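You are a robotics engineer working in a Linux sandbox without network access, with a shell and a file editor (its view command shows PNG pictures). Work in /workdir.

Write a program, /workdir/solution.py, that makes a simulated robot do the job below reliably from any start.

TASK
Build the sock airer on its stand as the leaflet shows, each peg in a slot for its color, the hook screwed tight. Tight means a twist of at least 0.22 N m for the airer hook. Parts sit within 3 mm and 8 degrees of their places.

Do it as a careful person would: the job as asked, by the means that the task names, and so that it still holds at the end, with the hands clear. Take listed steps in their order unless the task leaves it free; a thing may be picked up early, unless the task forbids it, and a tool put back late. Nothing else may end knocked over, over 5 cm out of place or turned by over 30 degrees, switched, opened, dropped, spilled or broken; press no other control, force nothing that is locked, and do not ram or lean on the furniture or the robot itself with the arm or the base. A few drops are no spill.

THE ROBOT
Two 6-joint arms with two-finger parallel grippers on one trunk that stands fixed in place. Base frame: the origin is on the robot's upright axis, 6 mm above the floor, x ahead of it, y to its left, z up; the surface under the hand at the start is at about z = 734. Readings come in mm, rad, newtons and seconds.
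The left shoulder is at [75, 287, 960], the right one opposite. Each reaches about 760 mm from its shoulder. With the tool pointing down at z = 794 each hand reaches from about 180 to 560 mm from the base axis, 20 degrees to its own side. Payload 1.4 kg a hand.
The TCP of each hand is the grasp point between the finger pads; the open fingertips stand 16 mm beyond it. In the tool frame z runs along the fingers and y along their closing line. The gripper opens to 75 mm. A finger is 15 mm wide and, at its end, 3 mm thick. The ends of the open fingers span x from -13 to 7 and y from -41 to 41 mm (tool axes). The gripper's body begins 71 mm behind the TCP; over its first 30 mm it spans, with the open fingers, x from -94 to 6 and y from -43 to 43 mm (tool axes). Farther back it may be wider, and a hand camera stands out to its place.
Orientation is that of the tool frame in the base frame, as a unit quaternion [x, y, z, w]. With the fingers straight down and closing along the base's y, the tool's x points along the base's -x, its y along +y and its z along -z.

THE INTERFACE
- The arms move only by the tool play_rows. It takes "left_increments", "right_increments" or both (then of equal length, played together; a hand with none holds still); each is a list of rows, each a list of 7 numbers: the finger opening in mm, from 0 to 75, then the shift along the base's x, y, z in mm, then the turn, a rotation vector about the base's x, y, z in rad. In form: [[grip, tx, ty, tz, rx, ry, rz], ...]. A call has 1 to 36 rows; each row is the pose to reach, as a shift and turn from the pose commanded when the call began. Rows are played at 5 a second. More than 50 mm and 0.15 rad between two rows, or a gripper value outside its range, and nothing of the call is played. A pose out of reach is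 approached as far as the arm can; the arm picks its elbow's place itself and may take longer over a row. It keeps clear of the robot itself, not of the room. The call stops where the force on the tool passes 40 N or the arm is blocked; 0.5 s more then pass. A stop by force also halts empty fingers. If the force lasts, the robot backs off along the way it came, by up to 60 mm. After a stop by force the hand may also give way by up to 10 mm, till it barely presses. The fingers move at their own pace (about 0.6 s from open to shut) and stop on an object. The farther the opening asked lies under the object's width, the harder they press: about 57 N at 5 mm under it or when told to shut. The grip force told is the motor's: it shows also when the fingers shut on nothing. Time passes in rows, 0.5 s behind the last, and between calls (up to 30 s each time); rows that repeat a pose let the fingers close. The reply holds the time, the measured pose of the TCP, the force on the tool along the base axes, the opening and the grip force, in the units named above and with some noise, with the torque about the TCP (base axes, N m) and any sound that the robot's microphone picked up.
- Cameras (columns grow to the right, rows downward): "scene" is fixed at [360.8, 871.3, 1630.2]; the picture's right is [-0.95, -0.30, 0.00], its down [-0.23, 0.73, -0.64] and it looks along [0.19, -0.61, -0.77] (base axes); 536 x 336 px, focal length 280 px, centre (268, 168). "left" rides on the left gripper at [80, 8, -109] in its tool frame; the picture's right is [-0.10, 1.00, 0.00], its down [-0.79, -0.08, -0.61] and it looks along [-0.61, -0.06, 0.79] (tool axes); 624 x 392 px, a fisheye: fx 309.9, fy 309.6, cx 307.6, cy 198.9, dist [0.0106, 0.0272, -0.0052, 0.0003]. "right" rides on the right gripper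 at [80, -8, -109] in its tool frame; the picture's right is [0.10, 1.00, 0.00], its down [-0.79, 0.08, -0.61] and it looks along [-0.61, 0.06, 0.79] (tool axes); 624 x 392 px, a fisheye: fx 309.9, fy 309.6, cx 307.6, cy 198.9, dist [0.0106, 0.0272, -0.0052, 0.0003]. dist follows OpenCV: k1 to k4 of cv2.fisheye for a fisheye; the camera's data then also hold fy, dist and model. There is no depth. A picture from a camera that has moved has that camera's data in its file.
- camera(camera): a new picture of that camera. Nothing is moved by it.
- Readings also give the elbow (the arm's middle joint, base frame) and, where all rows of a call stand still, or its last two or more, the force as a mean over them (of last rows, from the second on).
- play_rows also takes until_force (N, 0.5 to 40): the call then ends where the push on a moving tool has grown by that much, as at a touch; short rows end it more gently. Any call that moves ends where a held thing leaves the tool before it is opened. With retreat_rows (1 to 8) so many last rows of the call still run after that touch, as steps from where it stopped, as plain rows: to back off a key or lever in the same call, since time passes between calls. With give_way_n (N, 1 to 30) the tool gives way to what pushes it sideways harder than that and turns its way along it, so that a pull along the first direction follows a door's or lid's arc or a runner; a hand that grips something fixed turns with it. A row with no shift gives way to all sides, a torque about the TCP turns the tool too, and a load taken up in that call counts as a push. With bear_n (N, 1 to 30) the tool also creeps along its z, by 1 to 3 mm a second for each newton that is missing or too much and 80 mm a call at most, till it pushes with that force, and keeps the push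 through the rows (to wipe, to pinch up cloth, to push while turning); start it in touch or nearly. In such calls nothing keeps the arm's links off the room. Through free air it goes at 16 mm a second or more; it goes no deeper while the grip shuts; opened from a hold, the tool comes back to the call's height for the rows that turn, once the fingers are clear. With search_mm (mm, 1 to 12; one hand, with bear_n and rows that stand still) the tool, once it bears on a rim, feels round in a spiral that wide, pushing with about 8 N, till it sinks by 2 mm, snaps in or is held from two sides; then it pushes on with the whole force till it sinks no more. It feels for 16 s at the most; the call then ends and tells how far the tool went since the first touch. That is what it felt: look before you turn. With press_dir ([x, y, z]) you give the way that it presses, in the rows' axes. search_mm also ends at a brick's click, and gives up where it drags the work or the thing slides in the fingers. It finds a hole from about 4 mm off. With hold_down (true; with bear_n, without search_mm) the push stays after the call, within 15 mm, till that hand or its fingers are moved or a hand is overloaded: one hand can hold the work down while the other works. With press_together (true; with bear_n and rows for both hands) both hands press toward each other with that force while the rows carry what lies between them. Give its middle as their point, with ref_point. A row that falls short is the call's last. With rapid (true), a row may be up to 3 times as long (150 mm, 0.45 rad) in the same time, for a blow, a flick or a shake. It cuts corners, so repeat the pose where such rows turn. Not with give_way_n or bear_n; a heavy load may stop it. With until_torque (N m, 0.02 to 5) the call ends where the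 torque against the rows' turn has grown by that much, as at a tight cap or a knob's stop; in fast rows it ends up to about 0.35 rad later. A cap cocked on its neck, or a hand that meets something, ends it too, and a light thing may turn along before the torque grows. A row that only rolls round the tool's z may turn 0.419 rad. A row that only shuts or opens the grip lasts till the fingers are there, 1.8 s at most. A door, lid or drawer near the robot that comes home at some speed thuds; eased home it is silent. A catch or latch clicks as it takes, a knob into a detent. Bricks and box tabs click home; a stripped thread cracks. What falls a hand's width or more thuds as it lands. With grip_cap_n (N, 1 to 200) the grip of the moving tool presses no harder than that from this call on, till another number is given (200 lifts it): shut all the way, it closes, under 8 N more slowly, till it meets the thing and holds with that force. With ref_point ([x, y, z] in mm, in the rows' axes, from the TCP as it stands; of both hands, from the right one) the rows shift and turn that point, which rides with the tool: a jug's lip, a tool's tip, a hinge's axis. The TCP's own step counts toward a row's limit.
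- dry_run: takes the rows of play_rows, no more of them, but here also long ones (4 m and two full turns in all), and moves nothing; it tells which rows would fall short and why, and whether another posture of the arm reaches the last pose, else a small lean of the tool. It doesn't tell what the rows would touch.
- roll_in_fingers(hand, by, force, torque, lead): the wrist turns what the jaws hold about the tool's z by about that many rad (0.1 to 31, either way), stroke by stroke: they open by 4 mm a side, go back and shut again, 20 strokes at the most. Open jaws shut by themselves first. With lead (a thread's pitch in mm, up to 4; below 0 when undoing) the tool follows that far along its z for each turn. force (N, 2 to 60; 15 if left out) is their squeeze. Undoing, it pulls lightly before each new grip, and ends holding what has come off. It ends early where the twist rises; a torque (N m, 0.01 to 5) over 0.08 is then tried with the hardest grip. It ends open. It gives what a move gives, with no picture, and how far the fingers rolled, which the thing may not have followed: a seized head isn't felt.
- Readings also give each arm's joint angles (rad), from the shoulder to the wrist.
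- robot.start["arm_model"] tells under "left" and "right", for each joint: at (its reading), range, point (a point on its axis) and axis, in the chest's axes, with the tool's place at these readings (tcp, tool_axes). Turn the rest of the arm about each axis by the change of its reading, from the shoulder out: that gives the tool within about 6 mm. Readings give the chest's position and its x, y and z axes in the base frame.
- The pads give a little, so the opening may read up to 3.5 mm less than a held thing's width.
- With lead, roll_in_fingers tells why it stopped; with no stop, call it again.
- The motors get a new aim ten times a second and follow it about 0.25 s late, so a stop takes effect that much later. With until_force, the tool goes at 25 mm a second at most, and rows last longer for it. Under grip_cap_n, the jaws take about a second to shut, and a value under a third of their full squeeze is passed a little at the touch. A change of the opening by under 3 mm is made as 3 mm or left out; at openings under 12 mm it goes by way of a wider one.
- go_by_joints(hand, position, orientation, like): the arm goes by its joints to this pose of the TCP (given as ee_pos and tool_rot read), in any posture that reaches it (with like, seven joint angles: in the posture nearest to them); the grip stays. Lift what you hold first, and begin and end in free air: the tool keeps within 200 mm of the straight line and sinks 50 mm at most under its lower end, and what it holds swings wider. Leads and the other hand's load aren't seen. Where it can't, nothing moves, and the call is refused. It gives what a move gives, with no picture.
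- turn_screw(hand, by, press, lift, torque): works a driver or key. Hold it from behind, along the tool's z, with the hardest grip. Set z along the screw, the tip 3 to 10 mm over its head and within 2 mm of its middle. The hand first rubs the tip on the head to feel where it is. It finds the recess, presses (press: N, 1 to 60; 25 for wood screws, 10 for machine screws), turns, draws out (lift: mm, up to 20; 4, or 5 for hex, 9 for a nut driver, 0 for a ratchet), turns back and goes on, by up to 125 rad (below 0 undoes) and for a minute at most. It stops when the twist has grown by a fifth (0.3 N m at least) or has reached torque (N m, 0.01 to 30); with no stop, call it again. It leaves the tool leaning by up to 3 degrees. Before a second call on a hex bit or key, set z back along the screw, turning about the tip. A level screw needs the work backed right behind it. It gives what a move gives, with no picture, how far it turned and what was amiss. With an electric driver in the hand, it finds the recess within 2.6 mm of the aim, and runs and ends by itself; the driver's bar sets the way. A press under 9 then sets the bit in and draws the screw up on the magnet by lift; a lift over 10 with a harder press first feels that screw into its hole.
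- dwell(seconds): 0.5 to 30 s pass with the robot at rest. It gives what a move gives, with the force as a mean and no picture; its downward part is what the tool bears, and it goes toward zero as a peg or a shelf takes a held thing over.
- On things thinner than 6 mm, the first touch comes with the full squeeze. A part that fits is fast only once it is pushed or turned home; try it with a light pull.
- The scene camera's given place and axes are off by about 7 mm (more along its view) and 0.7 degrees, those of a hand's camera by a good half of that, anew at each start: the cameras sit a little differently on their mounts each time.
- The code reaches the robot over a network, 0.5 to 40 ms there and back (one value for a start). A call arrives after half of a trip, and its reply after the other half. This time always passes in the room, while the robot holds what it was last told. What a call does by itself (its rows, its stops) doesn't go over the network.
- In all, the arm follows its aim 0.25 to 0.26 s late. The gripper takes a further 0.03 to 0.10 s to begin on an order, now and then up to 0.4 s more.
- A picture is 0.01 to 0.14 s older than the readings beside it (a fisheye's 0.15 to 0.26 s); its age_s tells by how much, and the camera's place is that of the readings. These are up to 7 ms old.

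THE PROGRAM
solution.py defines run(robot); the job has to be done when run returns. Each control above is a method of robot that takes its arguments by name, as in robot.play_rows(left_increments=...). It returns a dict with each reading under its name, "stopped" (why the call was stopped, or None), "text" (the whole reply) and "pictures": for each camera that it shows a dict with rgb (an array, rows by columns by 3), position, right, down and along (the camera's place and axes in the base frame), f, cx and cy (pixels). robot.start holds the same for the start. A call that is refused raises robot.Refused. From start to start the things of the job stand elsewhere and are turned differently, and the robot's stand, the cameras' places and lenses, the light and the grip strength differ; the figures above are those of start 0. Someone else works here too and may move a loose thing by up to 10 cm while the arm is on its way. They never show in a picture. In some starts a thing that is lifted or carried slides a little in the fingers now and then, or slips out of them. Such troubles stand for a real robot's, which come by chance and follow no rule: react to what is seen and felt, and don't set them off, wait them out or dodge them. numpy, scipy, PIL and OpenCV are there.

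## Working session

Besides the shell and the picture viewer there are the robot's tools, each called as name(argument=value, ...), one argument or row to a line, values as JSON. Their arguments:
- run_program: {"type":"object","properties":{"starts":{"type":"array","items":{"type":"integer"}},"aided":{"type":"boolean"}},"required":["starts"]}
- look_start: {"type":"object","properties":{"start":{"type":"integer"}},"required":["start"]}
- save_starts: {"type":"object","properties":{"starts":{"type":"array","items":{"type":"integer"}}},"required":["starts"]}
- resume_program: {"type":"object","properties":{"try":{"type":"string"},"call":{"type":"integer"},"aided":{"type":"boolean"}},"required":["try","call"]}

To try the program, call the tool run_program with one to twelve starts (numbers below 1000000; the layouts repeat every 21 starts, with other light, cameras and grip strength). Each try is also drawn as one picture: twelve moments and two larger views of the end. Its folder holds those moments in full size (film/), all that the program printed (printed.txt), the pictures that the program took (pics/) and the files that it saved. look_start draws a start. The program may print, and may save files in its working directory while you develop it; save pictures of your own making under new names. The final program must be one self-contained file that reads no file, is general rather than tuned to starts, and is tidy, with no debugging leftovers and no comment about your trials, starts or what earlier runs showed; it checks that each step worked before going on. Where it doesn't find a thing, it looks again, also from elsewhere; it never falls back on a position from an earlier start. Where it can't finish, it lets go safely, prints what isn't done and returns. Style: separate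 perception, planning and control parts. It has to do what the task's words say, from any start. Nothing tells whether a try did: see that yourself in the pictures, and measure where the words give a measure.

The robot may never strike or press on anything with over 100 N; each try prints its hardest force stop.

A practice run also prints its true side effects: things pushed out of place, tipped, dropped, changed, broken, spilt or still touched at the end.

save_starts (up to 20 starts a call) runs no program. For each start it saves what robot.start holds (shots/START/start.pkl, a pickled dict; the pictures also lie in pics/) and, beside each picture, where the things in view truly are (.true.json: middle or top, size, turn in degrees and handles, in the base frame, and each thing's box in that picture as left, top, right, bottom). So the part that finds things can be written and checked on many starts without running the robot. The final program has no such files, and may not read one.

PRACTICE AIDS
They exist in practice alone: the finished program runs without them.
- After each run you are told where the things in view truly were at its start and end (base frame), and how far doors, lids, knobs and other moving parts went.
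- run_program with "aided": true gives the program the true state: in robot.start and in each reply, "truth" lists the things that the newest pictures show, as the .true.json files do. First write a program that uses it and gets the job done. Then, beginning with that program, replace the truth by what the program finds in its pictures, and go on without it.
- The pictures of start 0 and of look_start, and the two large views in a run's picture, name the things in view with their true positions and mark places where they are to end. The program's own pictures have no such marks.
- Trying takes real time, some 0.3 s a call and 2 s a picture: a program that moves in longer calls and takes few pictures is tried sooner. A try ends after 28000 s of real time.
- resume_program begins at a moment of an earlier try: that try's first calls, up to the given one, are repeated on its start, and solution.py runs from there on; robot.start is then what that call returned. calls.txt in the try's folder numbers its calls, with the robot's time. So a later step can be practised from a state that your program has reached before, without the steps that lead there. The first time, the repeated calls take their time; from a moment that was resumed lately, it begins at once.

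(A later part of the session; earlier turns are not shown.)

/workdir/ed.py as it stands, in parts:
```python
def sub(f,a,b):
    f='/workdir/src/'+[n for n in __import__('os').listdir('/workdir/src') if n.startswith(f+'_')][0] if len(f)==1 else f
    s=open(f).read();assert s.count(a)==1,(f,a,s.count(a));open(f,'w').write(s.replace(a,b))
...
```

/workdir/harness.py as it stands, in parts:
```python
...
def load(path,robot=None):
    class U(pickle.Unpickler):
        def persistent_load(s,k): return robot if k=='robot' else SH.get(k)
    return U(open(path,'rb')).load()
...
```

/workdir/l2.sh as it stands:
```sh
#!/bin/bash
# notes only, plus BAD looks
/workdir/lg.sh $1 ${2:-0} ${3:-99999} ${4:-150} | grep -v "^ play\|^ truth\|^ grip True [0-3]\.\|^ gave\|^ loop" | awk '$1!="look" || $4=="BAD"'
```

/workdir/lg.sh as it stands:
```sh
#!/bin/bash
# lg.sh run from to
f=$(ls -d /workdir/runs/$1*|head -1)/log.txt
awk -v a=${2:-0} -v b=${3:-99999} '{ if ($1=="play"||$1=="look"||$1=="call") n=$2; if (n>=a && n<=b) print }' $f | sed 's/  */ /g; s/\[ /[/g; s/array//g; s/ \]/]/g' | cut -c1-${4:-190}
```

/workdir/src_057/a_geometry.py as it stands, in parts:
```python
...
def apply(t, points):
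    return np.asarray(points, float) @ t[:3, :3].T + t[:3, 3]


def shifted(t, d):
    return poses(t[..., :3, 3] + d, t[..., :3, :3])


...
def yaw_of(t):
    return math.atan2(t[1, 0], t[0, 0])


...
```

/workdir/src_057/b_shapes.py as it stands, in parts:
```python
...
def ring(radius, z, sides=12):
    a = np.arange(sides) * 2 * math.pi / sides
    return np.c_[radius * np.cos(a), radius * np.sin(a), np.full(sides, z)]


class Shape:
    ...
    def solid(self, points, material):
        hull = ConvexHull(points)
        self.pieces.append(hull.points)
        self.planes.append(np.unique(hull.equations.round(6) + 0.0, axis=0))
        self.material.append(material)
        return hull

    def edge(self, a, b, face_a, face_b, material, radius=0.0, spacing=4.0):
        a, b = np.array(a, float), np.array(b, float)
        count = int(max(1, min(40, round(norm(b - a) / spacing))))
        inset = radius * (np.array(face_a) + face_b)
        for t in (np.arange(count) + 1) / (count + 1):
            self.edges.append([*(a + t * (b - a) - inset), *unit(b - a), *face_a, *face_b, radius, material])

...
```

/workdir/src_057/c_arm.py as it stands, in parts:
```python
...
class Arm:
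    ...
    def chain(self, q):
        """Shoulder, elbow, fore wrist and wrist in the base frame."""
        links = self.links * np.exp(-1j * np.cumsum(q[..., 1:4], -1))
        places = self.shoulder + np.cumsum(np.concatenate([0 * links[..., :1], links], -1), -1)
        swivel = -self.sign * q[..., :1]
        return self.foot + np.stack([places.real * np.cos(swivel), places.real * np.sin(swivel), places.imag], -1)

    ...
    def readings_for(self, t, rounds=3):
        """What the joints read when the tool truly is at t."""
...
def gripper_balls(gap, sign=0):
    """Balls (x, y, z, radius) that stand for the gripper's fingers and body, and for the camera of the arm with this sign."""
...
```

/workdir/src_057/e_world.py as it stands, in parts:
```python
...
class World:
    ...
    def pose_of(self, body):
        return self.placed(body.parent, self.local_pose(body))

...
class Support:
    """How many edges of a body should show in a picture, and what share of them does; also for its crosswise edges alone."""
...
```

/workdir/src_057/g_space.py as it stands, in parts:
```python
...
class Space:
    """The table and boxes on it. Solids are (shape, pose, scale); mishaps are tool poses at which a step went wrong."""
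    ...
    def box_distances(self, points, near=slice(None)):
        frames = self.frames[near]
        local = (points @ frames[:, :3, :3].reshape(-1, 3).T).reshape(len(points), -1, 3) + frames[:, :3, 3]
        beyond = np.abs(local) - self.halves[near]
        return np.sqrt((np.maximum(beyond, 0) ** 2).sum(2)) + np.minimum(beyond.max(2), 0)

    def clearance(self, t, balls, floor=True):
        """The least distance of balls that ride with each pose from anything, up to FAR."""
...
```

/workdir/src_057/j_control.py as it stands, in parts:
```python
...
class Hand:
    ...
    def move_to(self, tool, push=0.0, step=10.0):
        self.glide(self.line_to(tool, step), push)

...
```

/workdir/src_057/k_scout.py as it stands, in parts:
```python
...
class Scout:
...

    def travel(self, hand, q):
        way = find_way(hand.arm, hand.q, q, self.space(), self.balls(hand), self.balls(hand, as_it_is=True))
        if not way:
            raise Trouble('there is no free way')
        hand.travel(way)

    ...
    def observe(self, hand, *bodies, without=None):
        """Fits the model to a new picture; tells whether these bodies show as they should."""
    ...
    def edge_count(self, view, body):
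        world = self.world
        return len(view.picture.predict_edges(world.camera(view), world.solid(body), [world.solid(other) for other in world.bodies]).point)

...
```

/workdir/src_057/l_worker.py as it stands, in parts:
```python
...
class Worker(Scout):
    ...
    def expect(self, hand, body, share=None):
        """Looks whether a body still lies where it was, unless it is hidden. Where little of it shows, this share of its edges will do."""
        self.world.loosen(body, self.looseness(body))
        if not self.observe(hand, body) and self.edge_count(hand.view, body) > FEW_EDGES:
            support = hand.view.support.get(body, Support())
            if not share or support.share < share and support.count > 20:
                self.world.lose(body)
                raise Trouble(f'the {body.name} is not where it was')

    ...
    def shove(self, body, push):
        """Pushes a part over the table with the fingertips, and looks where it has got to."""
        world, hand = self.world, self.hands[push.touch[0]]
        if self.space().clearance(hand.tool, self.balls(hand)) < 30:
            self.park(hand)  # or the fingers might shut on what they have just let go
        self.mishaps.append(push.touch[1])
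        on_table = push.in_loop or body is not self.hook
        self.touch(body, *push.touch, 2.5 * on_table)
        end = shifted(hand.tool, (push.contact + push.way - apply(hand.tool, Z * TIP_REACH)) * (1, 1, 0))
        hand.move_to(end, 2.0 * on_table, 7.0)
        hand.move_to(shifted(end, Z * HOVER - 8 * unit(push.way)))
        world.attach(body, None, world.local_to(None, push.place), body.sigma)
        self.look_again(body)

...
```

```bash
cd /workdir && python3 jm.py 2 624 057_start1022:173 184 190 222 >/dev/null; cat src/g_space.py; grep -n "def gripper_balls" -A28 src/b_shapes.py src/c_arm.py
```

```text
# =============================================================================
# Planning 1: free space, ways through it, and places to look from.
# =============================================================================

TRUNK = pose((0, 0, 700)), np.array([172.0, 400.0, 230.0])
FAR = 60.0


def shape_balls(shape, scale):
    """Points along the edges of a shape's bounds, as balls."""
    points = []
    for lo, hi in shape.bounds:
        longest = np.argmax(hi - lo)
        points += itertools.product(*(np.linspace(lo[k], hi[k], 2 + int((hi[k] - lo[k]) / 14) * (k == longest)) for k in range(3)))
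    return np.c_[np.array(points) * scale, np.zeros(len(points))]


def carried(balls, t):
    return np.c_[apply(t, balls[:, :3]), balls[:, 3]]


class Space:
    """The table and boxes on it. Solids are (shape, pose, scale); mishaps are tool poses at which a step went wrong."""

    def __init__(self, floor, solids, fixtures=(TRUNK,), mishaps=()):
        boxes = [*fixtures] + [(t @ pose(scale * (lo + hi) / 2), scale * (hi - lo) / 2)
                               for shape, t, scale in solids for lo, hi in shape.bounds]
        self.floor, self.mishaps = floor, mishaps
        self.frames, self.halves = np.array([inv(t) for t, _ in boxes]), np.array([half for _, half in boxes])

    def risk(self, tools):
        """How many mishaps there have been near each tool pose."""
        return sum((np.linalg.norm((tools - t)[..., :3, 3], axis=-1) < 45) & ((tools * t)[..., :3, :3].sum((-1, -2)) > 2.88)
                   for t in self.mishaps)

    def box_distances(self, points, near=slice(None)):
        frames = self.frames[near]
        local = (points @ frames[:, :3, :3].reshape(-1, 3).T).reshape(len(points), -1, 3) + frames[:, :3, 3]
        beyond = np.abs(local) - self.halves[near]
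        return np.sqrt((np.maximum(beyond, 0) ** 2).sum(2)) + np.minimum(beyond.max(2), 0)

    def clearance(self, t, balls, floor=True):
        """The least distance of balls that ride with each pose from anything, up to FAR."""
        middle = (balls[:, :3].min(0) + balls[:, :3].max(0)) / 2
        size = (np.linalg.norm(balls[:, :3] - middle, axis=1) + balls[:, 3]).max()
        result = []
        for one in np.reshape(t, (-1, 4, 4)):
            points = apply(one, balls[:, :3])
            lowest = (points[:, 2] - balls[:, 3]).min()
            least = min(FAR, lowest - self.floor if floor else FAR)
            near = self.box_distances(apply(one, middle[None]))[0] < size + FAR
            if near.any():
                least = min(least, (self.box_distances(points, near).min(1) - balls[:, 3]).min())
            result.append(least)
        return np.reshape(result, np.shape(t)[:-2])


def joint_line(arm, waypoints, length=32.0, turn=0.11):
    """Postures along straight lines in joint space, in steps of at most this length and turn; without the first."""
    path = []
    for a, b in zip(waypoints[:-1], waypoints[1:]):
        t = arm.fk(np.linspace(a, b, 9))
        spin = np.arccos(np.clip((np.einsum('nij,nij->n', t[1:, :3, :3], t[:-1, :3, :3]) - 1) / 2, -1, 1))
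        steps = 8 * max(np.linalg.norm(np.diff(t[:, :3, 3], axis=0), axis=1).max() / length, spin.max() / turn)
        path.append(np.linspace(a, b, max(1, math.ceil(steps)) + 1)[1:])
    return np.concatenate(path)


def find_way(arm, start, goal, space, balls, first_balls):
    """Waypoints from one posture to another that keep clear, by raising the arm as far as needed.

    Near the start, the fingers may still be as `first_balls` has them.
    """
    def room_at(postures):
        tools = arm.true_tool(postures)
        room = np.minimum(space.clearance(tools, balls), arm.self_room(postures))
        early = np.linalg.norm((tools - tools[0])[:, :3, 3], axis=1) < 70
        room[early] = np.minimum(room[early], space.clearance(tools[early], first_balls))
        return room

    ends = room_at(np.array([start, goal]))
    places = arm.fk(np.array([start, goal]))[:, :3, 3]

    def raised(q, height, back):
        t = arm.fk(q)
        inward = (arm.foot - t[:3, 3]) * (1, 1, 0)
        back = np.clip(norm(inward) - 340, 0, back)
        for extra in range(0, 130, 10):
            via = arm.ik(shifted(t, Z * height + unit(inward) * (back + extra)))
            if via[2] > min(q[2], 0.55):
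                break
        return np.clip(via, arm.low + 0.03, arm.high - 0.03)

    def spare(waypoints):
        path = joint_line(arm, waypoints, 16, 0.08)
        away = np.linalg.norm(arm.fk(path)[:, None, :3, 3] - places, axis=2)
        needed = np.minimum(24, (np.minimum(ends, 24) - 4 + 0.2 * away).min(1))
        room = room_at(path)
        return (room - needed).min() - 100 * (room.min() < min(3, ends.min() - 3))

    def ways_out(q):
        steps = arm.ik(shifted(arm.fk(q), np.vstack([ring(radius, 0) for radius in (30, 65, 110)])))
        return [[q, step, raised(step, space.floor + 260 - arm.fk(q)[2, 3], 0)] for step in [q, *steps[arm.slack(steps) > 0]]]

    def ways():
        yield [start, goal]
        for top, back in ((25, 0), (60, 0), (100, 20), (150, 40), (100, 110), (210, 60)):
            yield [start, *(raised(q, places[:, 2].max() + top - place[2], back) for q, place in zip((start, goal), places)), goal]
        yield max(ways_out(start), key=spare) + max(ways_out(goal), key=spare)[::-1]

    best = (-25, None)
    for waypoints in ways():
        best = max(best, (spare(waypoints), waypoints), key=lambda way: way[0])
        if best[0] >= 0:
            break
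    return best[1]


def posture_at(arm, azimuth, radius, height, pitch, roll=0.0):
    """The posture with the tool leaning outward at this place; azimuth is toward the arm's own side."""
    heading = rot(Z * arm.sign * azimuth)
    t = pose(arm.foot + heading @ (radius, 0, height), heading @ rot(-Y * pitch) @ rot(Z * roll) @ DOWN)
    return np.clip(arm.ik(t), arm.low + 0.1, arm.high - 0.1)


def viewpoints(arm, lens, point, distance, roll=None, least_elbow=0.6):
    """Postures that show a point ahead of the fingers, the steepest and nearest first."""
    rolls = np.arange(-105, 106, 35) * DEG if roll is None else [roll]
    pitch, lean, spin, away = grid(np.arange(-10, 56, 8) * DEG, np.arange(-24, 25, 12) * DEG, rolls, distance * np.array([1, 1.15, 1.35, 1.6, 2]))
    heading = math.atan2(*(point - arm.foot)[1::-1])
    r = turns(2, heading) @ turns(1, -pitch) @ turns(0, lean) @ turns(2, spin) @ DOWN
    mount = arm.mount()
    sight = r @ (mount[:3, :3] @ lens.rays(lens.centre - (0, 0.27 * lens.f[1])))
    q = arm.readings_for(poses(point - sight * away[:, None] - r @ mount[:3, 3], r))
    cost = away / distance + 2.5 * (1 + sight[:, 2]) + 0.15 * np.abs(spin) + 0.3 * np.abs(lean)
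    q = q[np.argsort(cost)]
    return q[(arm.slack(q) > 0.1) & (q[:, 2] > least_elbow) & (arm.self_room(q) > 40)]
src/c_arm.py:206:def gripper_balls(gap, sign=0):
src/c_arm.py-207-    """Balls (x, y, z, radius) that stand for the gripper's fingers and body, and for the camera of the arm with this sign."""
src/c_arm.py-208-    balls = []
src/c_arm.py-209-    for z in (14, 10, 5, 0, -6, -13, -21, -30, -40, -52, -66):
src/c_arm.py-210-        front, back = np.interp(z, (-66, -18, 14), (-82, -31, -4.5)), np.interp(z, (-66, 0, 14), (0, 5, 4))
src/c_arm.py-211-        radius = np.interp(z, (-66, -50, -14, 14), (14, 12, 3.8, 1.5))
src/c_arm.py-212-        for x in np.linspace(front, back, 2 + int((back - front) / (radius + 3))):
src/c_arm.py-213-            balls += [(x, side * (gap / 2 + radius), z, radius) for side in (-1, 1)]
src/c_arm.py-214-    balls += [(x, y, -84, 16) for x in (-82, -63, -44, -25, -6) for y in (-36, -18, 0, 18, 36)]
src/c_arm.py-215-    balls += [(-44, 0, -122, 40), (-44, 0, -170, 42), (86, 9 * sign, -117, 21)]
src/c_arm.py-216-    balls += [(x, sign * (x + 44) / 14, -120, 7) for x in range(0, 65, 9)]
src/c_arm.py-217-    return np.array(balls)
```

View /workdir/v/m.png

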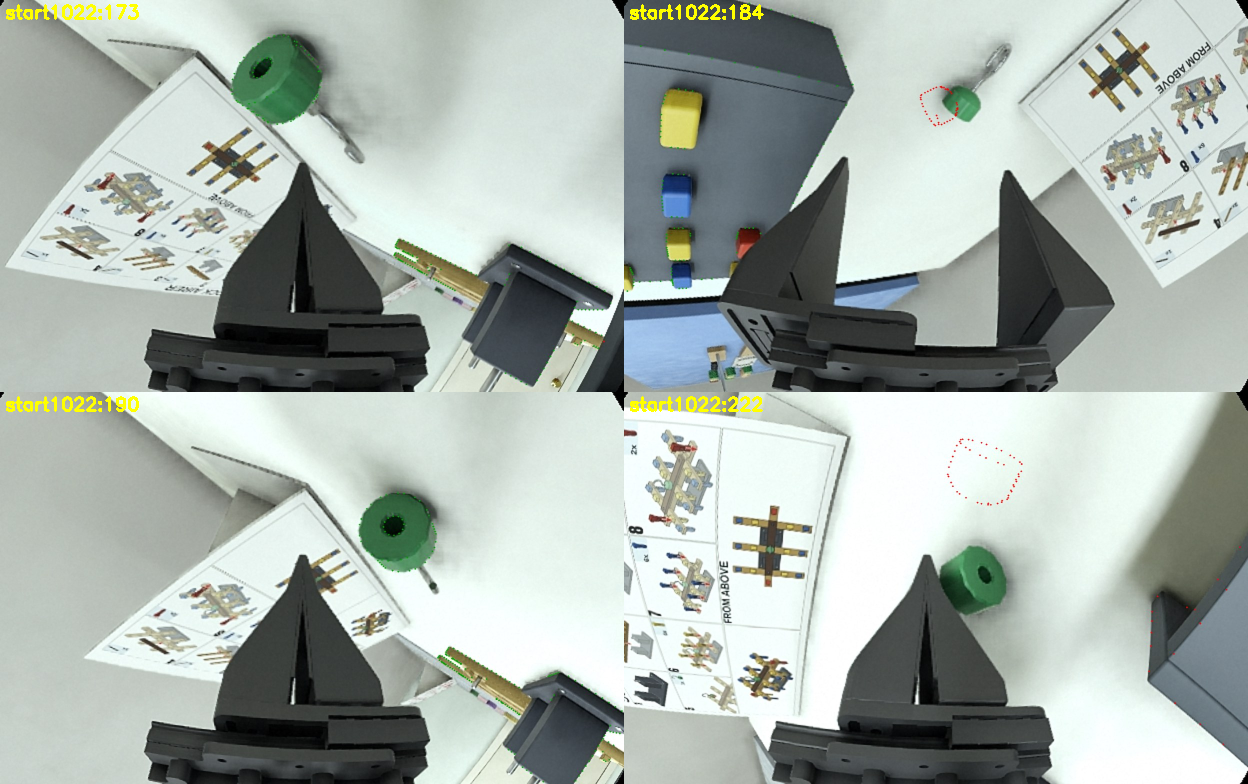

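```bash
cd /workdir && cat harness.py | head -40; ls runs/057_start1022/dbg | sed -n 1,400p | awk -F. '$1>=185 && $1<=225' | tr '\n' ' '; sed -n 198,203p runs/057_start1022/calls.txt | cut -c1-420; grep -c "BAD 0.00" runs/05[67]*/log.txt; grep -n "RACK" src/b_shapes.py
```

```text
"""development only"""
import sys,os,time,pickle,io,types,glob
os.environ['OMP_NUM_THREADS']='1';os.environ['OPENBLAS_NUM_THREADS']='1'
import numpy as np,cv2
np.set_printoptions(precision=1,suppress=True,linewidth=200)
A=types.ModuleType('airer');sys.modules['airer']=A
for f in sorted(glob.glob('/workdir/src/*.py')): exec(compile(open(f).read(),f,'exec'),A.__dict__)
SH={'BAR':A.BAR,'SPINE':A.SPINE,'COVER':A.COVER,'STAND':A.STAND,'RACK':A.RACK,'HOOK':A.HOOK,**{'P%d'%k:v for k,v in A.PEGS.items()}}
class Rob:
    def __init__(s,robot,calls=0): s.truth=None;s.r=robot;s.start=robot.start;s.Refused=robot.Refused;s.calls=calls;s.last=robot.start
    def __getattr__(s,n):
        def f(**k):
            s.calls+=1
            if s.calls>3000: raise SystemExit('too many calls')
            r=getattr(s.r,n)(**k)
            if n!='camera': s.last=r
            if n=='camera': s.pic=r['pictures'][k['camera']];s.truth=r.get('truth')
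            extra=[l for l in r['text'].split('\n') if not l.startswith(('time_s','left_','right_','chest')) and l.strip() and 'joints allow' not in l and not l.startswith('stops so far')]
            if n!='camera' and (r.get('stopped') or extra): log('  call',s.calls,n,r.get('stopped'),' | '.join(extra)[:300])
            return r
        return f
LOG=open('log.txt','a') if os.getcwd()!='/workdir' else sys.stdout
def log(*a): print(*a,file=LOG,flush=True)
def dump(obj,path,light=False):
    class P(pickle.Pickler):
        def persistent_id(s,o):
            if isinstance(o,A.Shape): return [k for k,v in SH.items() if v is o][0]
            if isinstance(o,Rob): return 'robot'
            if light and isinstance(o,A.TopView): return 'none'
    P(open(path,'wb')).dump(obj)
def load(path,robot=None):
    class U(pickle.Unpickler):
        def persistent_load(s,k): return robot if k=='robot' else SH.get(k)
    return U(open(path,'rb')).load()
def overlay(W,view,rgb,zoom=2):
    im=cv2.resize(rgb[...,::-1],None,fx=zoom,fy=zoom,interpolation=cv2.INTER_CUBIC);c=W.camera(view);sol={b:W.solid(b) for b in W.bodies}
    for b in W.bodies:
        e=view.picture.predict_edges(c,sol[b],sol.values());s=view.support.get(b)
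        col=(0,0,255) if s is None or not s.good else (255,0,255) if isinstance(b.parent,A.Arm) else (0,160,0)
        for p in e.pixel: cv2.circle(im,tuple((((p+0.5)*zoom-0.5)*8).astype(int)),9,col,-1,cv2.LINE_AA,3)
0186.jpg 0186.pkl 0190.jpg 0190.pkl 0222.jpg 0222.pkl 198 632.6 s play_rows
199 635.1 s play_rows
200 637.1 s play_rows
201 639.4 s play_rows
202 640.9 s play_rows
203 653.8 s go_by_joints
runs/056_start1003/log.txt:0
runs/056_start1005/log.txt:0
runs/056_start1006/log.txt:0
runs/056_start1007/log.txt:0
runs/056_start1008/log.txt:0
runs/056_start1021/log.txt:0
runs/057_start1009/log.txt:1
runs/057_start1010/log.txt:0
runs/057_start1012/log.txt:1
runs/057_start1013/log.txt:0
runs/057_start1014/log.txt:0
runs/057_start1015/log.txt:0
runs/057_start1016/log.txt:0
runs/057_start1017/log.txt:0
runs/057_start1018/log.txt:0
runs/057_start1019/log.txt:0
runs/057_start1020/log.txt:0
runs/057_start1022/log.txt:1
98:RACK_SIZE, RACK_PITCH = (216.0, 200.0, 66.0), (54.0, 50.0)
99:RACK_PEGS = ((YELLOW, BLUE, YELLOW, BLUE), (BLUE, RED, BLUE, YELLOW), (YELLOW, BLUE, YELLOW, BLUE), (None, None, RED, YELLOW))
148:    shape, (x, y, z) = Shape(), np.array(RACK_SIZE) * (0.5, 0.5, 1)
177:BAR, SPINE, COVER, STAND, RACK, HOOK = make_bar(), make_spine(), make_cover(), make_stand(), make_rack(), make_hook()
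179:RACK_SLOTS = [(np.array([(i - 1.5) * RACK_PITCH[0], (j - 1.5) * RACK_PITCH[1], RACK_SIZE[2]]), colour)
180:              for j, row in enumerate(RACK_PEGS) for i, colour in enumerate(row) if colour]
```

```bash
cd /workdir && sed -n 145,160p src/b_shapes.py && cat > t106.py <<'E'
from harness import *
J=load('runs/057_start1022/dbg/0190.pkl')
print(type(J))
if isinstance(J,tuple): print([type(x) for x in J])
E
python3 t106.py; sed -n 40,80p harness.py; cat exp.py
```

```text
def make_rack():
    shape, (x, y, z) = Shape(), np.array(RACK_SIZE) * (0.5, 0.5, 1)
    shape.add(corners((-x, -y, z - 10), (x, y, z)), DARK, spacing=10)
    for s in (-1, 1):
        shape.add(corners((s * x, -y, 0), (s * (x - 8), y, z - 10)), DARK, spacing=14)
    return shape.done()


def make_peg(colour):
    """Its origin is under the cap, where it rests on a slot."""
    shape, (x, y, z) = Shape(), np.array(CAP) * (0.5, 0.5, 1)
    shape.add(corners((-x, -y, 0), (x, y, z)), colour, 2.0, 3.5)
    shape.add(corners((-8.4, -5.6, -PEG_NECK), (8.4, 5.6, 0)), colour)
    for profile in (((8, PEG_NECK), (6.2, 32)), ((6.2, 32), (7.3, 38), (7.3, 51), (3.4, PEG_REACH))):
<class 'tuple'>
[<class 'airer.World'>, <class 'airer.Arm'>, <class 'airer.Posture'>, <class 'dict'>]
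        for p in e.pixel: cv2.circle(im,tuple((((p+0.5)*zoom-0.5)*8).astype(int)),9,col,-1,cv2.LINE_AA,3)
    return im
NAMES={'spine':'airer spine','cross bar':'cross bar','cover strip':'cover strip','peg':'peg','hook':'hook','stand':'stand'}
def versus(W,truth):
    if isinstance(truth,dict): truth=truth.get('things',[])
    out=[];pegs=[]
    for b in W.bodies:
        c=A.apply(W.pose_of(b),W.scale*(b.shape.low+b.shape.high)/2)
        T=[t for t in truth if NAMES.get(b.name,'?') in t['name'] and 'centre' in t]
        if not T: continue
        t=min(T,key=lambda t:A.norm(c-t['centre']));d=c-t['centre']
        if A.norm(d)>25: continue
        if b.name=='peg' and b.parent is not None and getattr(b.parent,'name','')=='rack': pegs.append(d);continue
        out.append('%s%s%s'%(b.name[:5],'*' if isinstance(b.parent,A.Arm) else '',d))
    return ' '.join(out)+(' rackpegs%s'%np.mean(pegs,0) if pegs else '')
def install(job,rob):
    os.makedirs('dbg',exist_ok=True);look=A.Scout.look;observe=A.Scout.observe;state={}
    def look2(J,h):
        v=look(J,h);W=J.world
        if J.top is not None: dump((W,v.arm,v.posture,dict(rob.pic,truth=rob.truth)),'dbg/%04d.pkl'%rob.calls)
        state['before']={b:A.inv(W.camera(v))@W.pose_of(b) for b in W.bodies}
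        return v
    def observe2(J,h,*bodies,**k):
        r=observe(J,h,*bodies,**k);W=J.world;v=h.view;before=state['before']
        cv2.imwrite('dbg/%04d.jpg'%rob.calls,overlay(W,v,rob.pic['rgb']),[1,88])
        log('  look',rob.calls,v.arm.side[0],'' if r else 'BAD','%.2f'%A.Support.pooled(v.support.values()).share,' '.join('%s%s:%d/%.2f/%d/%.2f d%.1f'%(b.name[:5],'*' if isinstance(b.parent,A.Arm) else '',s.count,s.share,s.cross_count,s.cross_share,A.norm(A.difference(A.inv(W.camera(v))@W.pose_of(b),before[b])[:3])) for b,s in v.support.items() if b in W.bodies and (b in bodies or isinstance(b.parent,A.Arm) or (not s.good and s.count>25 and b.name!='peg'))))
        if rob.truth: log('    truth',versus(W,rob.truth))
        return r
    A.Scout.look=look2;A.Scout.observe=observe2
A.note=log
def checkpoint(job,rob,name):
    dump((job,rob.calls),'ck_%s.pkl'%name);log('checkpoint',name,'call',rob.calls,'cpu %.0f'%time.process_time())
def begin(robot,cls,ck=None):
    rob=Rob(robot)
    if ck: job,rob.calls=load(ck,rob)
    else: job=cls(rob)
    install(job,rob);return job,rob
import sys
sys.path.insert(0,'/workdir')
from harness import *
globals().update({k:v for k,v in A.__dict__.items() if not k.startswith('_') and k!='run'})
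U=np.r_[1,1,1,DEG,DEG,DEG]
def verbose(rob):
    play=Hand.play
    def play2(h,aims,**k):
        t=h.reply['time_s'];r=play(h,aims,**k);log('   play',rob.calls,len(aims),'%.1fs'%(h.reply['time_s']-t),'tool',h.tool[:3,3],'f',h.exerted,'tw %.2f/%.2f'%(h.twist,-h.reply[h.side+'_ft_torque'][2]),'F',np.array(h.reply[h.side+'_ft_force']),'gap',h.gap,k or '',r or '');return r
    Hand.play=play2
```

```bash
cd /workdir && cat > t106.py <<'E'
from exp import *
W,arm,post,pic=load('runs/057_start1022/dbg/0190.pkl')
tool=W.tool(arm);print(tool, 'table',W.table)
rack=[b for b in W.bodies if b.name=='rack'][0];R=W.pose_of(rack);print('rack',R[:3,3],yaw_of(R)/DEG)
sp=Space(W.table,[W.solid(b) for b in W.bodies if b.name!='hook'])
balls=gripper_balls(0,arm.sign)
for p in ([746.3,-151.8,772],[711.3,-151.8,772],[693.3,-152.7,773.8],[698.4,-151.5,789.3],[684.9,-140.8,789.8]):
    t=tool.copy();t[:3,3]=p;pts=apply(t,balls[:,:3]);d=sp.box_distances(pts).min(1)-balls[:,3];k=d.argmin()
    q=arm.readings_for(t);ch=arm.chain(q)
    print(p,'clear %.1f'%d[k],balls[k],pts[k],'in rack',apply(inv(R),pts[k]),'chain',ch[2:],sp.box_distances(ch).min(1))
E
python3 t106.py; grep -n "def chain" -A32 src/c_arm.py
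```

```text
[[  -0.1   -0.7    0.7  746.3]
 [  -0.7    0.6    0.4 -152.7]
 [  -0.7   -0.5   -0.5  801.7]
 [   0.     0.     0.     1. ]] table 745.6094386750683
rack [ 492.7 -242.   745.6] -90.32671924093114
[746.3, -151.8, 772] clear 38.3 [ -44.    0. -170.   42.] [ 621.8 -193.1  888.8] in rack [-49.5 128.8 143.2] chain [[ 561.8 -197.7  925.7]
 [ 623.6 -185.1  887.2]] [ 29.9 182.6 104.5  79.4]
[711.3, -151.8, 772] clear 8.0 [  86.   -9. -117.   21.] [ 623.8 -267.9  775.5] in rack [ 25.2 131.2  29.9] chain [[ 526.6 -198.9  925.2]
 [ 588.3 -185.5  886.8]] [ 29.9 195.7  97.9  73.8]
[693.3, -152.7, 773.8] clear -10.0 [  86.   -9. -117.   21.] [ 605.8 -268.8  777.3] in rack [ 26.2 113.2  31.7] chain [[ 508.5 -200.3  926.8]
 [ 570.1 -186.6  888.4]] [ 29.9 201.9  99.6  75.4]
[698.4, -151.5, 789.3] clear -4.9 [  86.   -9. -117.   21.] [ 610.9 -267.6  792.8] in rack [ 25.  118.3  47.2] chain [[ 513.6 -199.1  942.3]
 [ 575.3 -185.4  903.9]] [ 29.9 203.8 115.1  90.9]
[684.9, -140.8, 789.8] clear -18.5 [  86.   -9. -117.   21.] [ 597.4 -256.9  793.3] in rack [ 14.4 104.7  47.7] chain [[ 500.2 -190.2  942.6]
 [ 561.6 -174.9  904.3]] [ 29.9 206.6 116.5  84.2]
70:    def chain(self, q):
71-        """Shoulder, elbow, fore wrist and wrist in the base frame."""
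72-        links = self.links * np.exp(-1j * np.cumsum(q[..., 1:4], -1))
73-        places = self.shoulder + np.cumsum(np.concatenate([0 * links[..., :1], links], -1), -1)
74-        swivel = -self.sign * q[..., :1]
75-        return self.foot + np.stack([places.real * np.cos(swivel), places.real * np.sin(swivel), places.imag], -1)
76-
77-    def fk(self, q):
78-        q = np.asarray(q, float)
79-        t = np.zeros(q.shape[:-1] + (4, 4))
80-        t[..., :3, :3] = (turns(2, -q[..., 0]) @ turns(1, q[..., 1:4].sum(-1) - math.pi)
81-                          @ turns(0, q[..., 4] - math.pi / 2) @ turns(2, q[..., 5]) @ DOWN)
82-        t[..., :3, 3] = self.chain(q)[..., 3, :] * (1, self.sign, 1) - t[..., :3, :3] @ self.to_wrist
83-        t[..., 3, 3] = 1
84-        return t * self.mirror
85-
86-    def ik(self, t, least_elbow=-np.inf):
87-        """Joint angles for tool poses. Beyond reach the elbow's angle falls under its limit."""
88-        t = t * self.mirror
89-        r = t[..., :3, :3]
90-        wrist = t[..., :3, 3] + r @ self.to_wrist - self.foot * (1, self.sign, 1)
91-        swivel = np.arctan2(wrist[..., 1], wrist[..., 0])
92-        r = turns(2, -swivel) @ r
93-        pitch = math.pi - np.arctan2(r[..., 0, 2], -r[..., 2, 2])
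94-        lean = np.arcsin(np.clip(r[..., 1, 2], -1, 1))
95-        r = turns(0, -lean) @ turns(1, math.pi - pitch) @ r @ DOWN
96-        span = np.hypot(wrist[..., 0], wrist[..., 1]) + 1j * wrist[..., 2] - self.shoulder - self.links[2] * np.exp(-1j * pitch)
97-        a, b = np.abs(self.links[:2])
98-        cosine = (np.abs(span) ** 2 - a * a - b * b) / (2 * a * b)
99-        elbow = np.arccos(np.clip(cosine, -1, 1)) + np.angle(self.links[1] / self.links[0]) - np.maximum(cosine - 1, 0)
100-        elbow = np.maximum(elbow, least_elbow)
101-        shoulder = np.angle((self.links[0] + self.links[1] * np.exp(-1j * elbow)) / span)
102-        return np.stack([-swivel, shoulder, elbow, pitch - shoulder - elbow, lean + math.pi / 2,
```

```bash
cd /workdir && python3 - <<'E'
from ed import *
sub('k','''    def travel(self, hand, q):
        way =''','''    def ease_free(self, hand):
        """Gets the gripper's body and its camera away from what they touch; they may have caught under an edge."""
        space, balls = self.space(), gripper_balls(hand.gap, hand.arm.sign)
        balls = balls[balls[:, 2] < -70]
        for _ in range(3):
            if not hand.held and space.clearance(hand.tool, balls) < 0:
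                options = shifted(hand.tool, np.r_[ring(18, 0), ring(13, 13), [18 * Z]])
                hand.move_to(options[np.argmax(space.clearance(options, balls))], step=6.0)

    def travel(self, hand, q):
        self.ease_free(hand)
        way =''')
sub('l','''        if not self.observe(hand, body) and self.edge_count(hand.view, body) > FEW_EDGES:
            support = hand.view.support.get(body, Support())
            if not share or support.share < share and support.count > 20:
''','''        if not self.observe(hand, body) and self.edge_count(hand.view, body) > FEW_EDGES:
            support = hand.view.support.get(body) or Support(self.edge_count(hand.view, body))
            if not share or support.share < share and support.count > 20:
''')
sub('l','''        hand.move_to(end, 2.0 * on_table, 7.0)
''','''        hand.move_to(end, 2.0 * on_table, 7.0)
        self.ease_free(hand)
''')
E
grep -n "class Support" -B2 -A32 src/e_world.py; grep -n "def ring" -A6 src/a_geometry.py; grep -n -B3 -A3 "BAD 0.00" runs/057_start1009/log.txt runs/057_start1012/log.txt | cut -c1-200
```

```text
304-
305-@dataclass
306:class Support:
307-    """How many edges of a body should show in a picture, and what share of them does; also for its crosswise edges alone."""
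308-    count: int = 0
309-    share: float = 0.0
310-    cross_count: int = 0
311-    cross_share: float = 0.0
312-
313-    @staticmethod
314-    def of(expected, found):
315-        cross, cross_found = (int((np.abs(edges.tangent[:, 0]) < 0.7).sum()) for edges in (expected, found))
316-        return Support(len(expected.point), len(found.point) / len(expected.point), cross, cross_found / max(cross, 1))
317-
318-    @staticmethod
319-    def pooled(supports):
320-        count, cross = sum(s.count for s in supports), sum(s.cross_count for s in supports)
321-        return Support(count, sum(s.count * s.share for s in supports) / max(count, 1),
322-                       cross, sum(s.cross_count * s.cross_share for s in supports) / max(cross, 1))
323-
324-    @property
325-    def good(self):
326-        return self.share > 0.55 and (self.cross_share > 0.45 or self.cross_count < 5)
runs/057_start1009/log.txt-352-route cover strip 1.4 [('right', '40', 'w28', array([-40.2,   0. ,  17.7]), array([496.2,  73.2, 834. ]), 0.0)]
runs/057_start1009/log.txt-353-   play 306 38 9.4s tool [ 171.8  539.7 1028.3] f [0.1 0.1 0.2] tw -0.01/0.01 F [1.2 3.3 2. ] gap 38.6  
runs/057_start1009/log.txt-354-   play 307 22 78.5s tool [ 561.1 -277.1  782.5] f [ 1.3  1.2 -2.3] tw 0.02/-0.02 F [ 2.4 -1.2 -0.2] gap 40.0  
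runs/057_start1009/log.txt:355:  look 308 r BAD 0.00 
runs/057_start1009/log.txt-356-PRINT 308 Trying again: the cover strip is not where it was
runs/057_start1009/log.txt-357-   play 309 30 8.6s tool [ 524.3 -162.2  892.6] f [-0.1  0.2  0.5] tw 0.03/-0.03 F [-3.7 -1.7 -0.5] gap 75.0  
runs/057_start1009/log.txt-358-  look 310 r  0.90 
--
runs/057_start1012/log.txt-228-route cross bar inf []
runs/057_start1012/log.txt-229-push [563.4 666.4 738.1] [-120.     2.2    0. ] False left
runs/057_start1012/log.txt-230-   play 209 13 30.8s tool [571.5 662.2 778.6] f [-0.2 -0.4 -0. ] tw -0.03/0.03 F [-4.9 -3.4  0.7] gap 0.0  
runs/057_start1012/log.txt:231:  look 210 l BAD 0.00 
runs/057_start1012/log.txt-232-   play 211 1 1.2s tool [571.7 661.  771.3] f [ 0.1 -0.2 -0.4] tw -0.03/0.03 F [-0.7  0.7  0.4] gap 0.0  
runs/057_start1012/log.txt-233-   play 212 1 0.7s tool [572.4 659.  760.6] f [ 0.1 -0.3 -0. ] tw 0.00/-0.00 F [-5.1 -3.5  1.9] gap 0.0  
runs/057_start1012/log.txt-234-   play 213 1 0.7s tool [572.  659.9 758.8] f [ 0.7  0.2 -0.7] tw 0.01/-0.01 F [ 0.1 -0.8  0.3] gap 0.0  
```

```bash
cd /workdir && ./l2.sh 057_start1013 0 2000 170 | grep -v "^realigned\|^unsure\|^ look" | head -60
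```

```text
again [0.7 0.4 1.2 -0.5 -1. -0.]
PRINT 65 Done: looking round
route hook 7.4 [('left', '45', 'w31', ([-4.2, 8.8, 18.2]), ([363.5, 653.6, 743.]), np.float64(0.8722584946040268)), ('left', '12', 'w31', ([-2. , -1.2, 19.4]), ([493.2, 1
 grip False 0.0 px [0. 0. 0. -0. -0. -0.] 0.30
 grip False 0.0 px [0. 0. 0. -0. -0. -0.] 0.50
 grip False 0.0 px [0. 0. 0. -0. -0. -0.] 0.35
laid off [3.2 0.8 1.6 0. -1.2 0.1]
seat [-0.9 0.2 2.2 0.3 -1.9 -0.6]
again [-0.7 -0.6 -0.8 -0.4 1.9 -0.9]
route hook 0.8 [('left', '12', 'w31', ([-2. , -1.2, 19.4]), ([493.3, 163.8, 867.9]), 0.0)]
route cross bar 1.9 [('left', '32', 'w30', ([34.5, 0. , 18.3]), ([491.6, 57. , 835.8]), 0.0)]
route cross bar 1.9 [('left', '32', 'w30', ([34.5, 0. , 18.3]), ([493.3, 163.9, 835.8]), 0.0)]
route cross bar 2.1 [('left', '40', 'w30', ([-50.1, 0. , 17.7]), ([493.3, 163.9, 835.8]), 0.0)]
route cover strip inf []
route cover strip 5.8 [('right', '40', 'w30', ([-95. , 0. , 17.7]), ([493.3, 163.8, 848.7]), 0.0)]
push [682.2 -128.6 740.8] [28.2 20.7 0.] False right
again [4.7 0.2 0.2 0. -0.1 5.8]
route cover strip inf []
route cover strip 5.8 [('right', '40', 'w30', ([-95.1, 0. , 17.7]), ([493.3, 163.8, 848.7]), 0.0)]
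push [710. -114.2 740.8] [22.9 26.4 0.] False right
 call 137 play_rows stopped in row 5 (right hand): the force on the tool passed its limit at 40 N (the readings are from after the stop); the commanded pose is now the me
PRINT 137 Trying again: stopped in row 5 (right hand): the force on the tool passed its limit at 40 N (the readings are from after the stop); the commanded pose is now th
route cover strip inf []
route cover strip 5.8 [('right', '40', 'w30', ([-95.1, 0. , 17.7]), ([493.3, 163.8, 848.7]), 0.0)]
push [710.1 -114.4 740.8] [23. 26.4 0.] False right
again [13. -0.3 0. 0. -0. 0.8]
route cover strip inf []
route cover strip inf []
push [745.7 -38.5 740.8] [7.9 -34.1 0.] False right
again [2.8 7. -0. -0. 0.1 -1.9]
route cover strip inf []
route cover strip inf []
push [760.2 -64.7 740.8] [6.8 -34.3 0.] False right
again [3.7 5.6 -0. -0. 0. -1.1]
route cover strip inf []
route cover strip inf []
push [769.2 -150.9 740.8] [29.4 19. 0.] False right
 call 208 play_rows stopped in row 8 (right hand): the force on the tool passed its limit at 40 N (the readings are from after the stop); the commanded pose is now the me
PRINT 208 Trying again: stopped in row 8 (right hand): the force on the tool passed its limit at 40 N (the readings are from after the stop); the commanded pose is now th
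route cover strip inf []
route cover strip inf []
push [769.2 -150.7 740.8] [29.4 19. 0.] False right
again [3.9 -3.9 0. -0. -0.1 6.3]
route hook 0.8 [('left', '12', 'w31', ([-2. , -1.2, 19.4]), ([493.3, 163.8, 867.9]), 0.0)]
route cross bar 1.9 [('left', '16', 'w30', ([44.1, 0. , 18.6]), ([493.3, 163.8, 835.8]), 0.0)]
route cross bar 1.9 [('left', '16', 'w30', ([44.1, 0. , 18.6]), ([495. , 270.7, 835.9]), 0.0)]
route cross bar 2.0 [('left', '40', 'w30', ([-36.6, 0. , 17.7]), ([493.3, 163.8, 835.8]), 0.0)]
route cover strip inf []
again [0.1 -0.1 -0. -0. 0. -0.]
PRINT 238 Done: clearing the site
route spine 0.8 [('left', '8', 'w30', ([1.5, 0. , 18.2]), ([493.2, 163.9, 820.8]), 0.0)]
left -0.2 off [-0. 0.9 0.9 -0.1 -0.5 0.]
seat [0.5 0. 0.2 0.1 0.2 -0.]
PRINT 268 Done: the spine on the stand
route cross bar 0.9 [('left', '16', 'w30', ([44. , 0. , 18.6]), ([493.2, 164.5, 836.1]), 0.0)]
left -0.8 off [0.7 -0.2 0.2 0.1 -0.3 -0.3]
seat [-0.1 -0.8 -0.2 0.6 -0.2 -0.4]
route cross bar 0.9 [('left', '16', 'w30', ([44. , 0. , 18.6]), ([490.9, 57.7, 836.7]), 0.0)]
left -0.4 off [-0.1 -0.2 -0.4 0. 0.3 -0.1]
seat [0. 0.1 -0.3 0.4 -0. -0.2]
```

```bash
cd /workdir && grep -c ease_free src/*.py | grep -v ":0"; ./lg.sh 057_start1013 108 140 170 | grep -v "^ truth" | head -50; ls runs | grep -E "start(5|26|47|68|89|110)$"
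```

```text
src/k_scout.py:2
src/l_worker.py:1
 play 108 1 1.1s tool [661.8 -137.1 757.1] f [2. 0.1 -1.2] tw 0.00/-0.00 F [-2.4 -1.2 1.2] gap 0.0 
 play 109 1 1.1s tool [665.7 -137.6 757.7] f [2.5 0.1 -2.3] tw 0.01/-0.01 F [0. 0.1 1.] gap 0.0 
 play 110 1 1.1s tool [664.4 -136.8 755.6] f [2. 0.1 -2.] tw 0.04/-0.04 F [-4.6 -2. 2.5] gap 0.0 
 play 111 1 1.0s tool [664.7 -138.8 754.5] f [1.7 0.2 -1.9] tw -0.04/0.04 F [-0.6 0.5 0.9] gap 0.0 
 play 112 1 1.1s tool [665.5 -139. 754.] f [2.5 0.3 -2.4] tw -0.03/0.03 F [-3.8 -0.9 1.2] gap 0.0 
 play 113 1 1.1s tool [665.4 -139. 753.9] f [2.7 0.4 -2.6] tw 0.00/-0.00 F [-1.3 0. 0.8] gap 0.0 
 play 114 8 2.5s tool [693.3 -119.7 753.5] f [6.1 1.9 -7.1] tw -0.04/0.04 F [-6.1 -3.1 5.6] gap 0.0 
 play 115 5 1.9s tool [690. -112.7 773.2] f [0.2 0.3 -0.2] tw -0.01/0.01 F [0.4 0.5 0.2] gap 0.0 
 play 116 11 5.1s tool [689.9 -187.4 855.1] f [1.2 0. -0.9] tw 0.00/-0.00 F [-6.7 -0.2 -0.3] gap 74.5 
 look 117 r 0.81 
 play 118 29 7.2s tool [629.1 -160.3 861.2] f [-0.8 -0.4 1.3] tw -0.01/0.01 F [3.2 0. 0.4] gap 74.5 
 look 119 r 0.92 
 play 120 19 5.6s tool [591.8 -272.9 852.3] f [-1.1 -0.2 1.9] tw -0.04/0.04 F [-0.1 0.3 -1.1] gap 74.5 
 look 121 r 0.88 cross:40/0.75/7/0.43 d2.7
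again [4.7 0.2 0.2 0. -0.1 5.8]
route cover strip inf []
route cover strip 5.8 [('right', '40', 'w30', ([-95.1, 0. , 17.7]), ([493.3, 163.8, 848.7]), 0.0)]
push [710. -114.2 740.8] [22.9 26.4 0.] False right
 play 122 26 35.3s tool [694.6 -126.1 779.4] f [1.8 0.8 -1.2] tw 0.03/-0.03 F [-3.3 -0.8 0.8] gap 0.0 
 look 123 r 0.91 cover:79/0.91/22/0.68 d0.5
 play 124 1 2.0s tool [692.8 -125.5 770.2] f [1.3 0.6 -1.1] tw 0.03/-0.03 F [-0.7 0.4 1.2] gap 0.0 
 play 125 1 1.0s tool [691.8 -125. 761.1] f [1.7 0.8 -1.2] tw 0.01/-0.01 F [-2.5 0. 1.1] gap 0.0 
 play 126 1 1.1s tool [692.8 -124. 756.4] f [1.6 0.7 -0.9] tw 0.02/-0.02 F [-5.4 -1.5 2.3] gap 0.0 
 play 127 1 1.1s tool [692. -123.4 753.] f [2.1 1. -1.1] tw 0.04/-0.04 F [-1.8 0.3 0.5] gap 0.0 
 play 128 1 1.1s tool [693.5 -122.8 752.6] f [1.6 0.7 -1.1] tw -0.01/0.01 F [-1.6 -0.9 0.8] gap 0.0 
 play 129 1 1.0s tool [693.6 -121.8 752.7] f [1.8 0.8 -1.5] tw 0.02/-0.02 F [-1.1 -0.2 0.8] gap 0.0 
 play 130 1 1.1s tool [693.9 -122. 752.2] f [0.8 0.3 -1.1] tw -0.03/0.03 F [-0.5 0. 0.9] gap 0.0 
 play 131 1 1.1s tool [694.3 -122.7 752.2] f [1. 0.4 -1.3] tw -0.04/0.04 F [-2.1 0.1 1.3] gap 0.0 
 play 132 1 1.1s tool [694.5 -123.5 751.9] f [1. 0.4 -1.5] tw 0.01/-0.01 F [-3.8 -0.6 3.3] gap 0.0 
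 play 133 1 1.0s tool [694.9 -124.4 752.] f [1. 0.2 -1.3] tw 0.04/-0.04 F [-0.9 -0.9 2.7] gap 0.0 
 play 134 1 1.1s tool [694.9 -124.7 752.] f [1.1 0.3 -1.5] tw -0.05/0.05 F [1.4 -0.4 0.6] gap 0.0 
 play 135 1 1.0s tool [694.6 -124.2 751.3] f [1.4 0.6 -2.] tw -0.02/0.02 F [-3.8 -0.9 3.1] gap 0.0 
 play 136 1 1.1s tool [694.9 -124.1 751.5] f [1.8 0.7 -2.2] tw -0.06/0.06 F [-3.8 -0.9 4.] gap 0.0 
 call 137 play_rows stopped in row 5 (right hand): the force on the tool passed its limit at 40 N (the readings are from after the stop); the commanded pose is now the me
PRINT 137 Trying again: stopped in row 5 (right hand): the force on the tool passed its limit at 40 N (the readings are from after the stop); the commanded pose is now th
 play 138 4 1.6s tool [712. -121.9 790.8] f [-4.3 -1.5 2.2] tw 0.03/-0.03 F [6. 0.4 -1.9] gap 0.0 
route cover strip inf []
route cover strip 5.8 [('right', '40', 'w30', ([-95.1, 0. , 17.7]), ([493.3, 163.8, 848.7]), 0.0)]
push [710.1 -114.4 740.8] [23. 26.4 0.] False right
realigned [-0.1 0.1 -0. 0.2 -0.1 -0.]
 play 140 31 7.0s tool [168.8 -550.2 1027.3] f [-0.1 -0.1 0.8] tw -0.02/0.02 F [0.1 -0.3 0.2] gap 0.0 
009_start5
013_start5
043_start5
044_start5
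```

```bash
cd /workdir && python3 jm.py 2 624 057_start1013:117 119 121 123 >/dev/null; ls runs/057_start1013/dbg | awk -F. '$1>=95 && $1<=125' | tr '\n' ' '; cat dry3.sh; grep -n "def make_cover" -A10 src/b_shapes.py; grep -n "def make_spine" -A22 src/b_shapes.py; grep -n "def make_bar" -A12 src/b_shapes.py; sed -n 86,100p src/b_shapes.py
```

```text
0097.jpg 0097.pkl 0099.jpg 0099.pkl 0101.jpg 0101.pkl 0105.jpg 0105.pkl 0117.jpg 0117.pkl 0119.jpg 0119.pkl 0121.jpg 0121.pkl 0123.jpg 0123.pkl #!/bin/bash
# dry3.sh K...   two at a time
printf "%s\n" "$@" | xargs -P2 -I{} sh -c 'QUIET=1 timeout 500 python3 t46.py {} > v/dry{}.txt 2>&1'; for k in "$@"; do cat v/dry$k.txt; done | sed 's/pe\([0-9]\)/\1/g' | cut -c1-330
130:def make_cover():
131-    shape = Shape()
132-    shape.add(corners((-COVER_LENGTH / 2, -STRIP_WIDTH / 2, 0), (COVER_LENGTH / 2, STRIP_WIDTH / 2, COVER_HEIGHT)), BROWN)
133-    for x in (-NOTCH_PITCH, 0, NOTCH_PITCH):
134-        shape.hole(x, COVER_HEIGHT, 4.5, BROWN)
135-    return shape.done()
136-
137-
138-def make_stand():
139-    shape = Shape()
140-    shape.add(corners((-85, -40, 0), (85, 40, 10)), DARK, 1.0, 7)
117:def make_spine():
118-    shape, side = Shape(), STRIP_WIDTH / 2
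119-    shape.slotted_strip(SPINE_LENGTH, SPINE_HEIGHT, (-END_SLOT, END_SLOT))
120-    for s in (-1, 1):
121-        for a, b in ((NOTCH_WIDTH / 2, NOTCH_PITCH - NOTCH_WIDTH / 2), (NOTCH_PITCH + NOTCH_WIDTH / 2, 124)):
122-            shape.add(corners((s * a, -side, SPINE_HEIGHT), (s * b, side, SPINE_BLOCKS)), WOOD, spacing=6)
123-        shape.hole(s * POST_PITCH, SPINE_BLOCKS, 4.4, WOOD)
124-        shape.pin(s * NOTCH_PITCH, SPINE_HEIGHT, SIDE_PIN_TOP)
125-    shape.pin(0, SPINE_HEIGHT, STUD_TOP)
126-    return shape.done(((-SPINE_LENGTH / 2, -side, 0), (SPINE_LENGTH / 2, side, SPINE_HEIGHT)),
127-                      *[box for box in shape.boxes() if box[0][2] == SPINE_HEIGHT])
128-
129-
130-def make_cover():
131-    shape = Shape()
132-    shape.add(corners((-COVER_LENGTH / 2, -STRIP_WIDTH / 2, 0), (COVER_LENGTH / 2, STRIP_WIDTH / 2, COVER_HEIGHT)), BROWN)
133-    for x in (-NOTCH_PITCH, 0, NOTCH_PITCH):
134-        shape.hole(x, COVER_HEIGHT, 4.5, BROWN)
135-    return shape.done()
136-
137-
138-def make_stand():
139-    shape = Shape()
110:def make_bar():
111-    shape = Shape()
112-    shape.slotted_strip(BAR_LENGTH, BAR_HEIGHT, (-OUTER_SLOT, -INNER_SLOT, INNER_SLOT, OUTER_SLOT))
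113-    shape.hole(0, BAR_HEIGHT, 4.5, WOOD)
114-    return shape.done()
115-
116-
117-def make_spine():
118-    shape, side = Shape(), STRIP_WIDTH / 2
119-    shape.slotted_strip(SPINE_LENGTH, SPINE_HEIGHT, (-END_SLOT, END_SLOT))
120-    for s in (-1, 1):
121-        for a, b in ((NOTCH_WIDTH / 2, NOTCH_PITCH - NOTCH_WIDTH / 2), (NOTCH_PITCH + NOTCH_WIDTH / 2, 124)):
122-            shape.add(corners((s * a, -side, SPINE_HEIGHT), (s * b, side, SPINE_BLOCKS)), WOOD, spacing=6)
        self.low, self.high = np.vstack(self.pieces).min(0), np.vstack(self.pieces).max(0)
        self.bounds = np.array(bounds or [(self.low, self.high)], float)
        self.material, self.edges = np.array(self.material), np.array(self.edges, float).reshape(-1, 14)
        return self


STRIP_WIDTH, SLOT, PIN_RADIUS = 28.0, (18.0, 12.2), 4.0
BAR_LENGTH, BAR_HEIGHT, INNER_SLOT, OUTER_SLOT = 270.0, 12.0, 60.0, 115.0
SPINE_LENGTH, SPINE_HEIGHT, SPINE_BLOCKS, END_SLOT, NOTCH_PITCH, NOTCH_WIDTH = 336.0, 14.0, 22.0, 148.0, 100.0, 29.4
SIDE_PIN_TOP, STUD_TOP = 36.0, 47.0
COVER_LENGTH, COVER_HEIGHT = 228.0, 10.0
POST_PITCH, POST_TOP, POST_PIN_TOP = 50.0, 75.0, 97.0
RACK_SIZE, RACK_PITCH = (216.0, 200.0, 66.0), (54.0, 50.0)
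RACK_PEGS = ((YELLOW, BLUE, YELLOW, BLUE), (BLUE, RED, BLUE, YELLOW), (YELLOW, BLUE, YELLOW, BLUE), (None, None, RED, YELLOW))
CAP, PEG_NECK, PEG_REACH = (22.0, 16.0, 14.0), 13.7, 61.0
```

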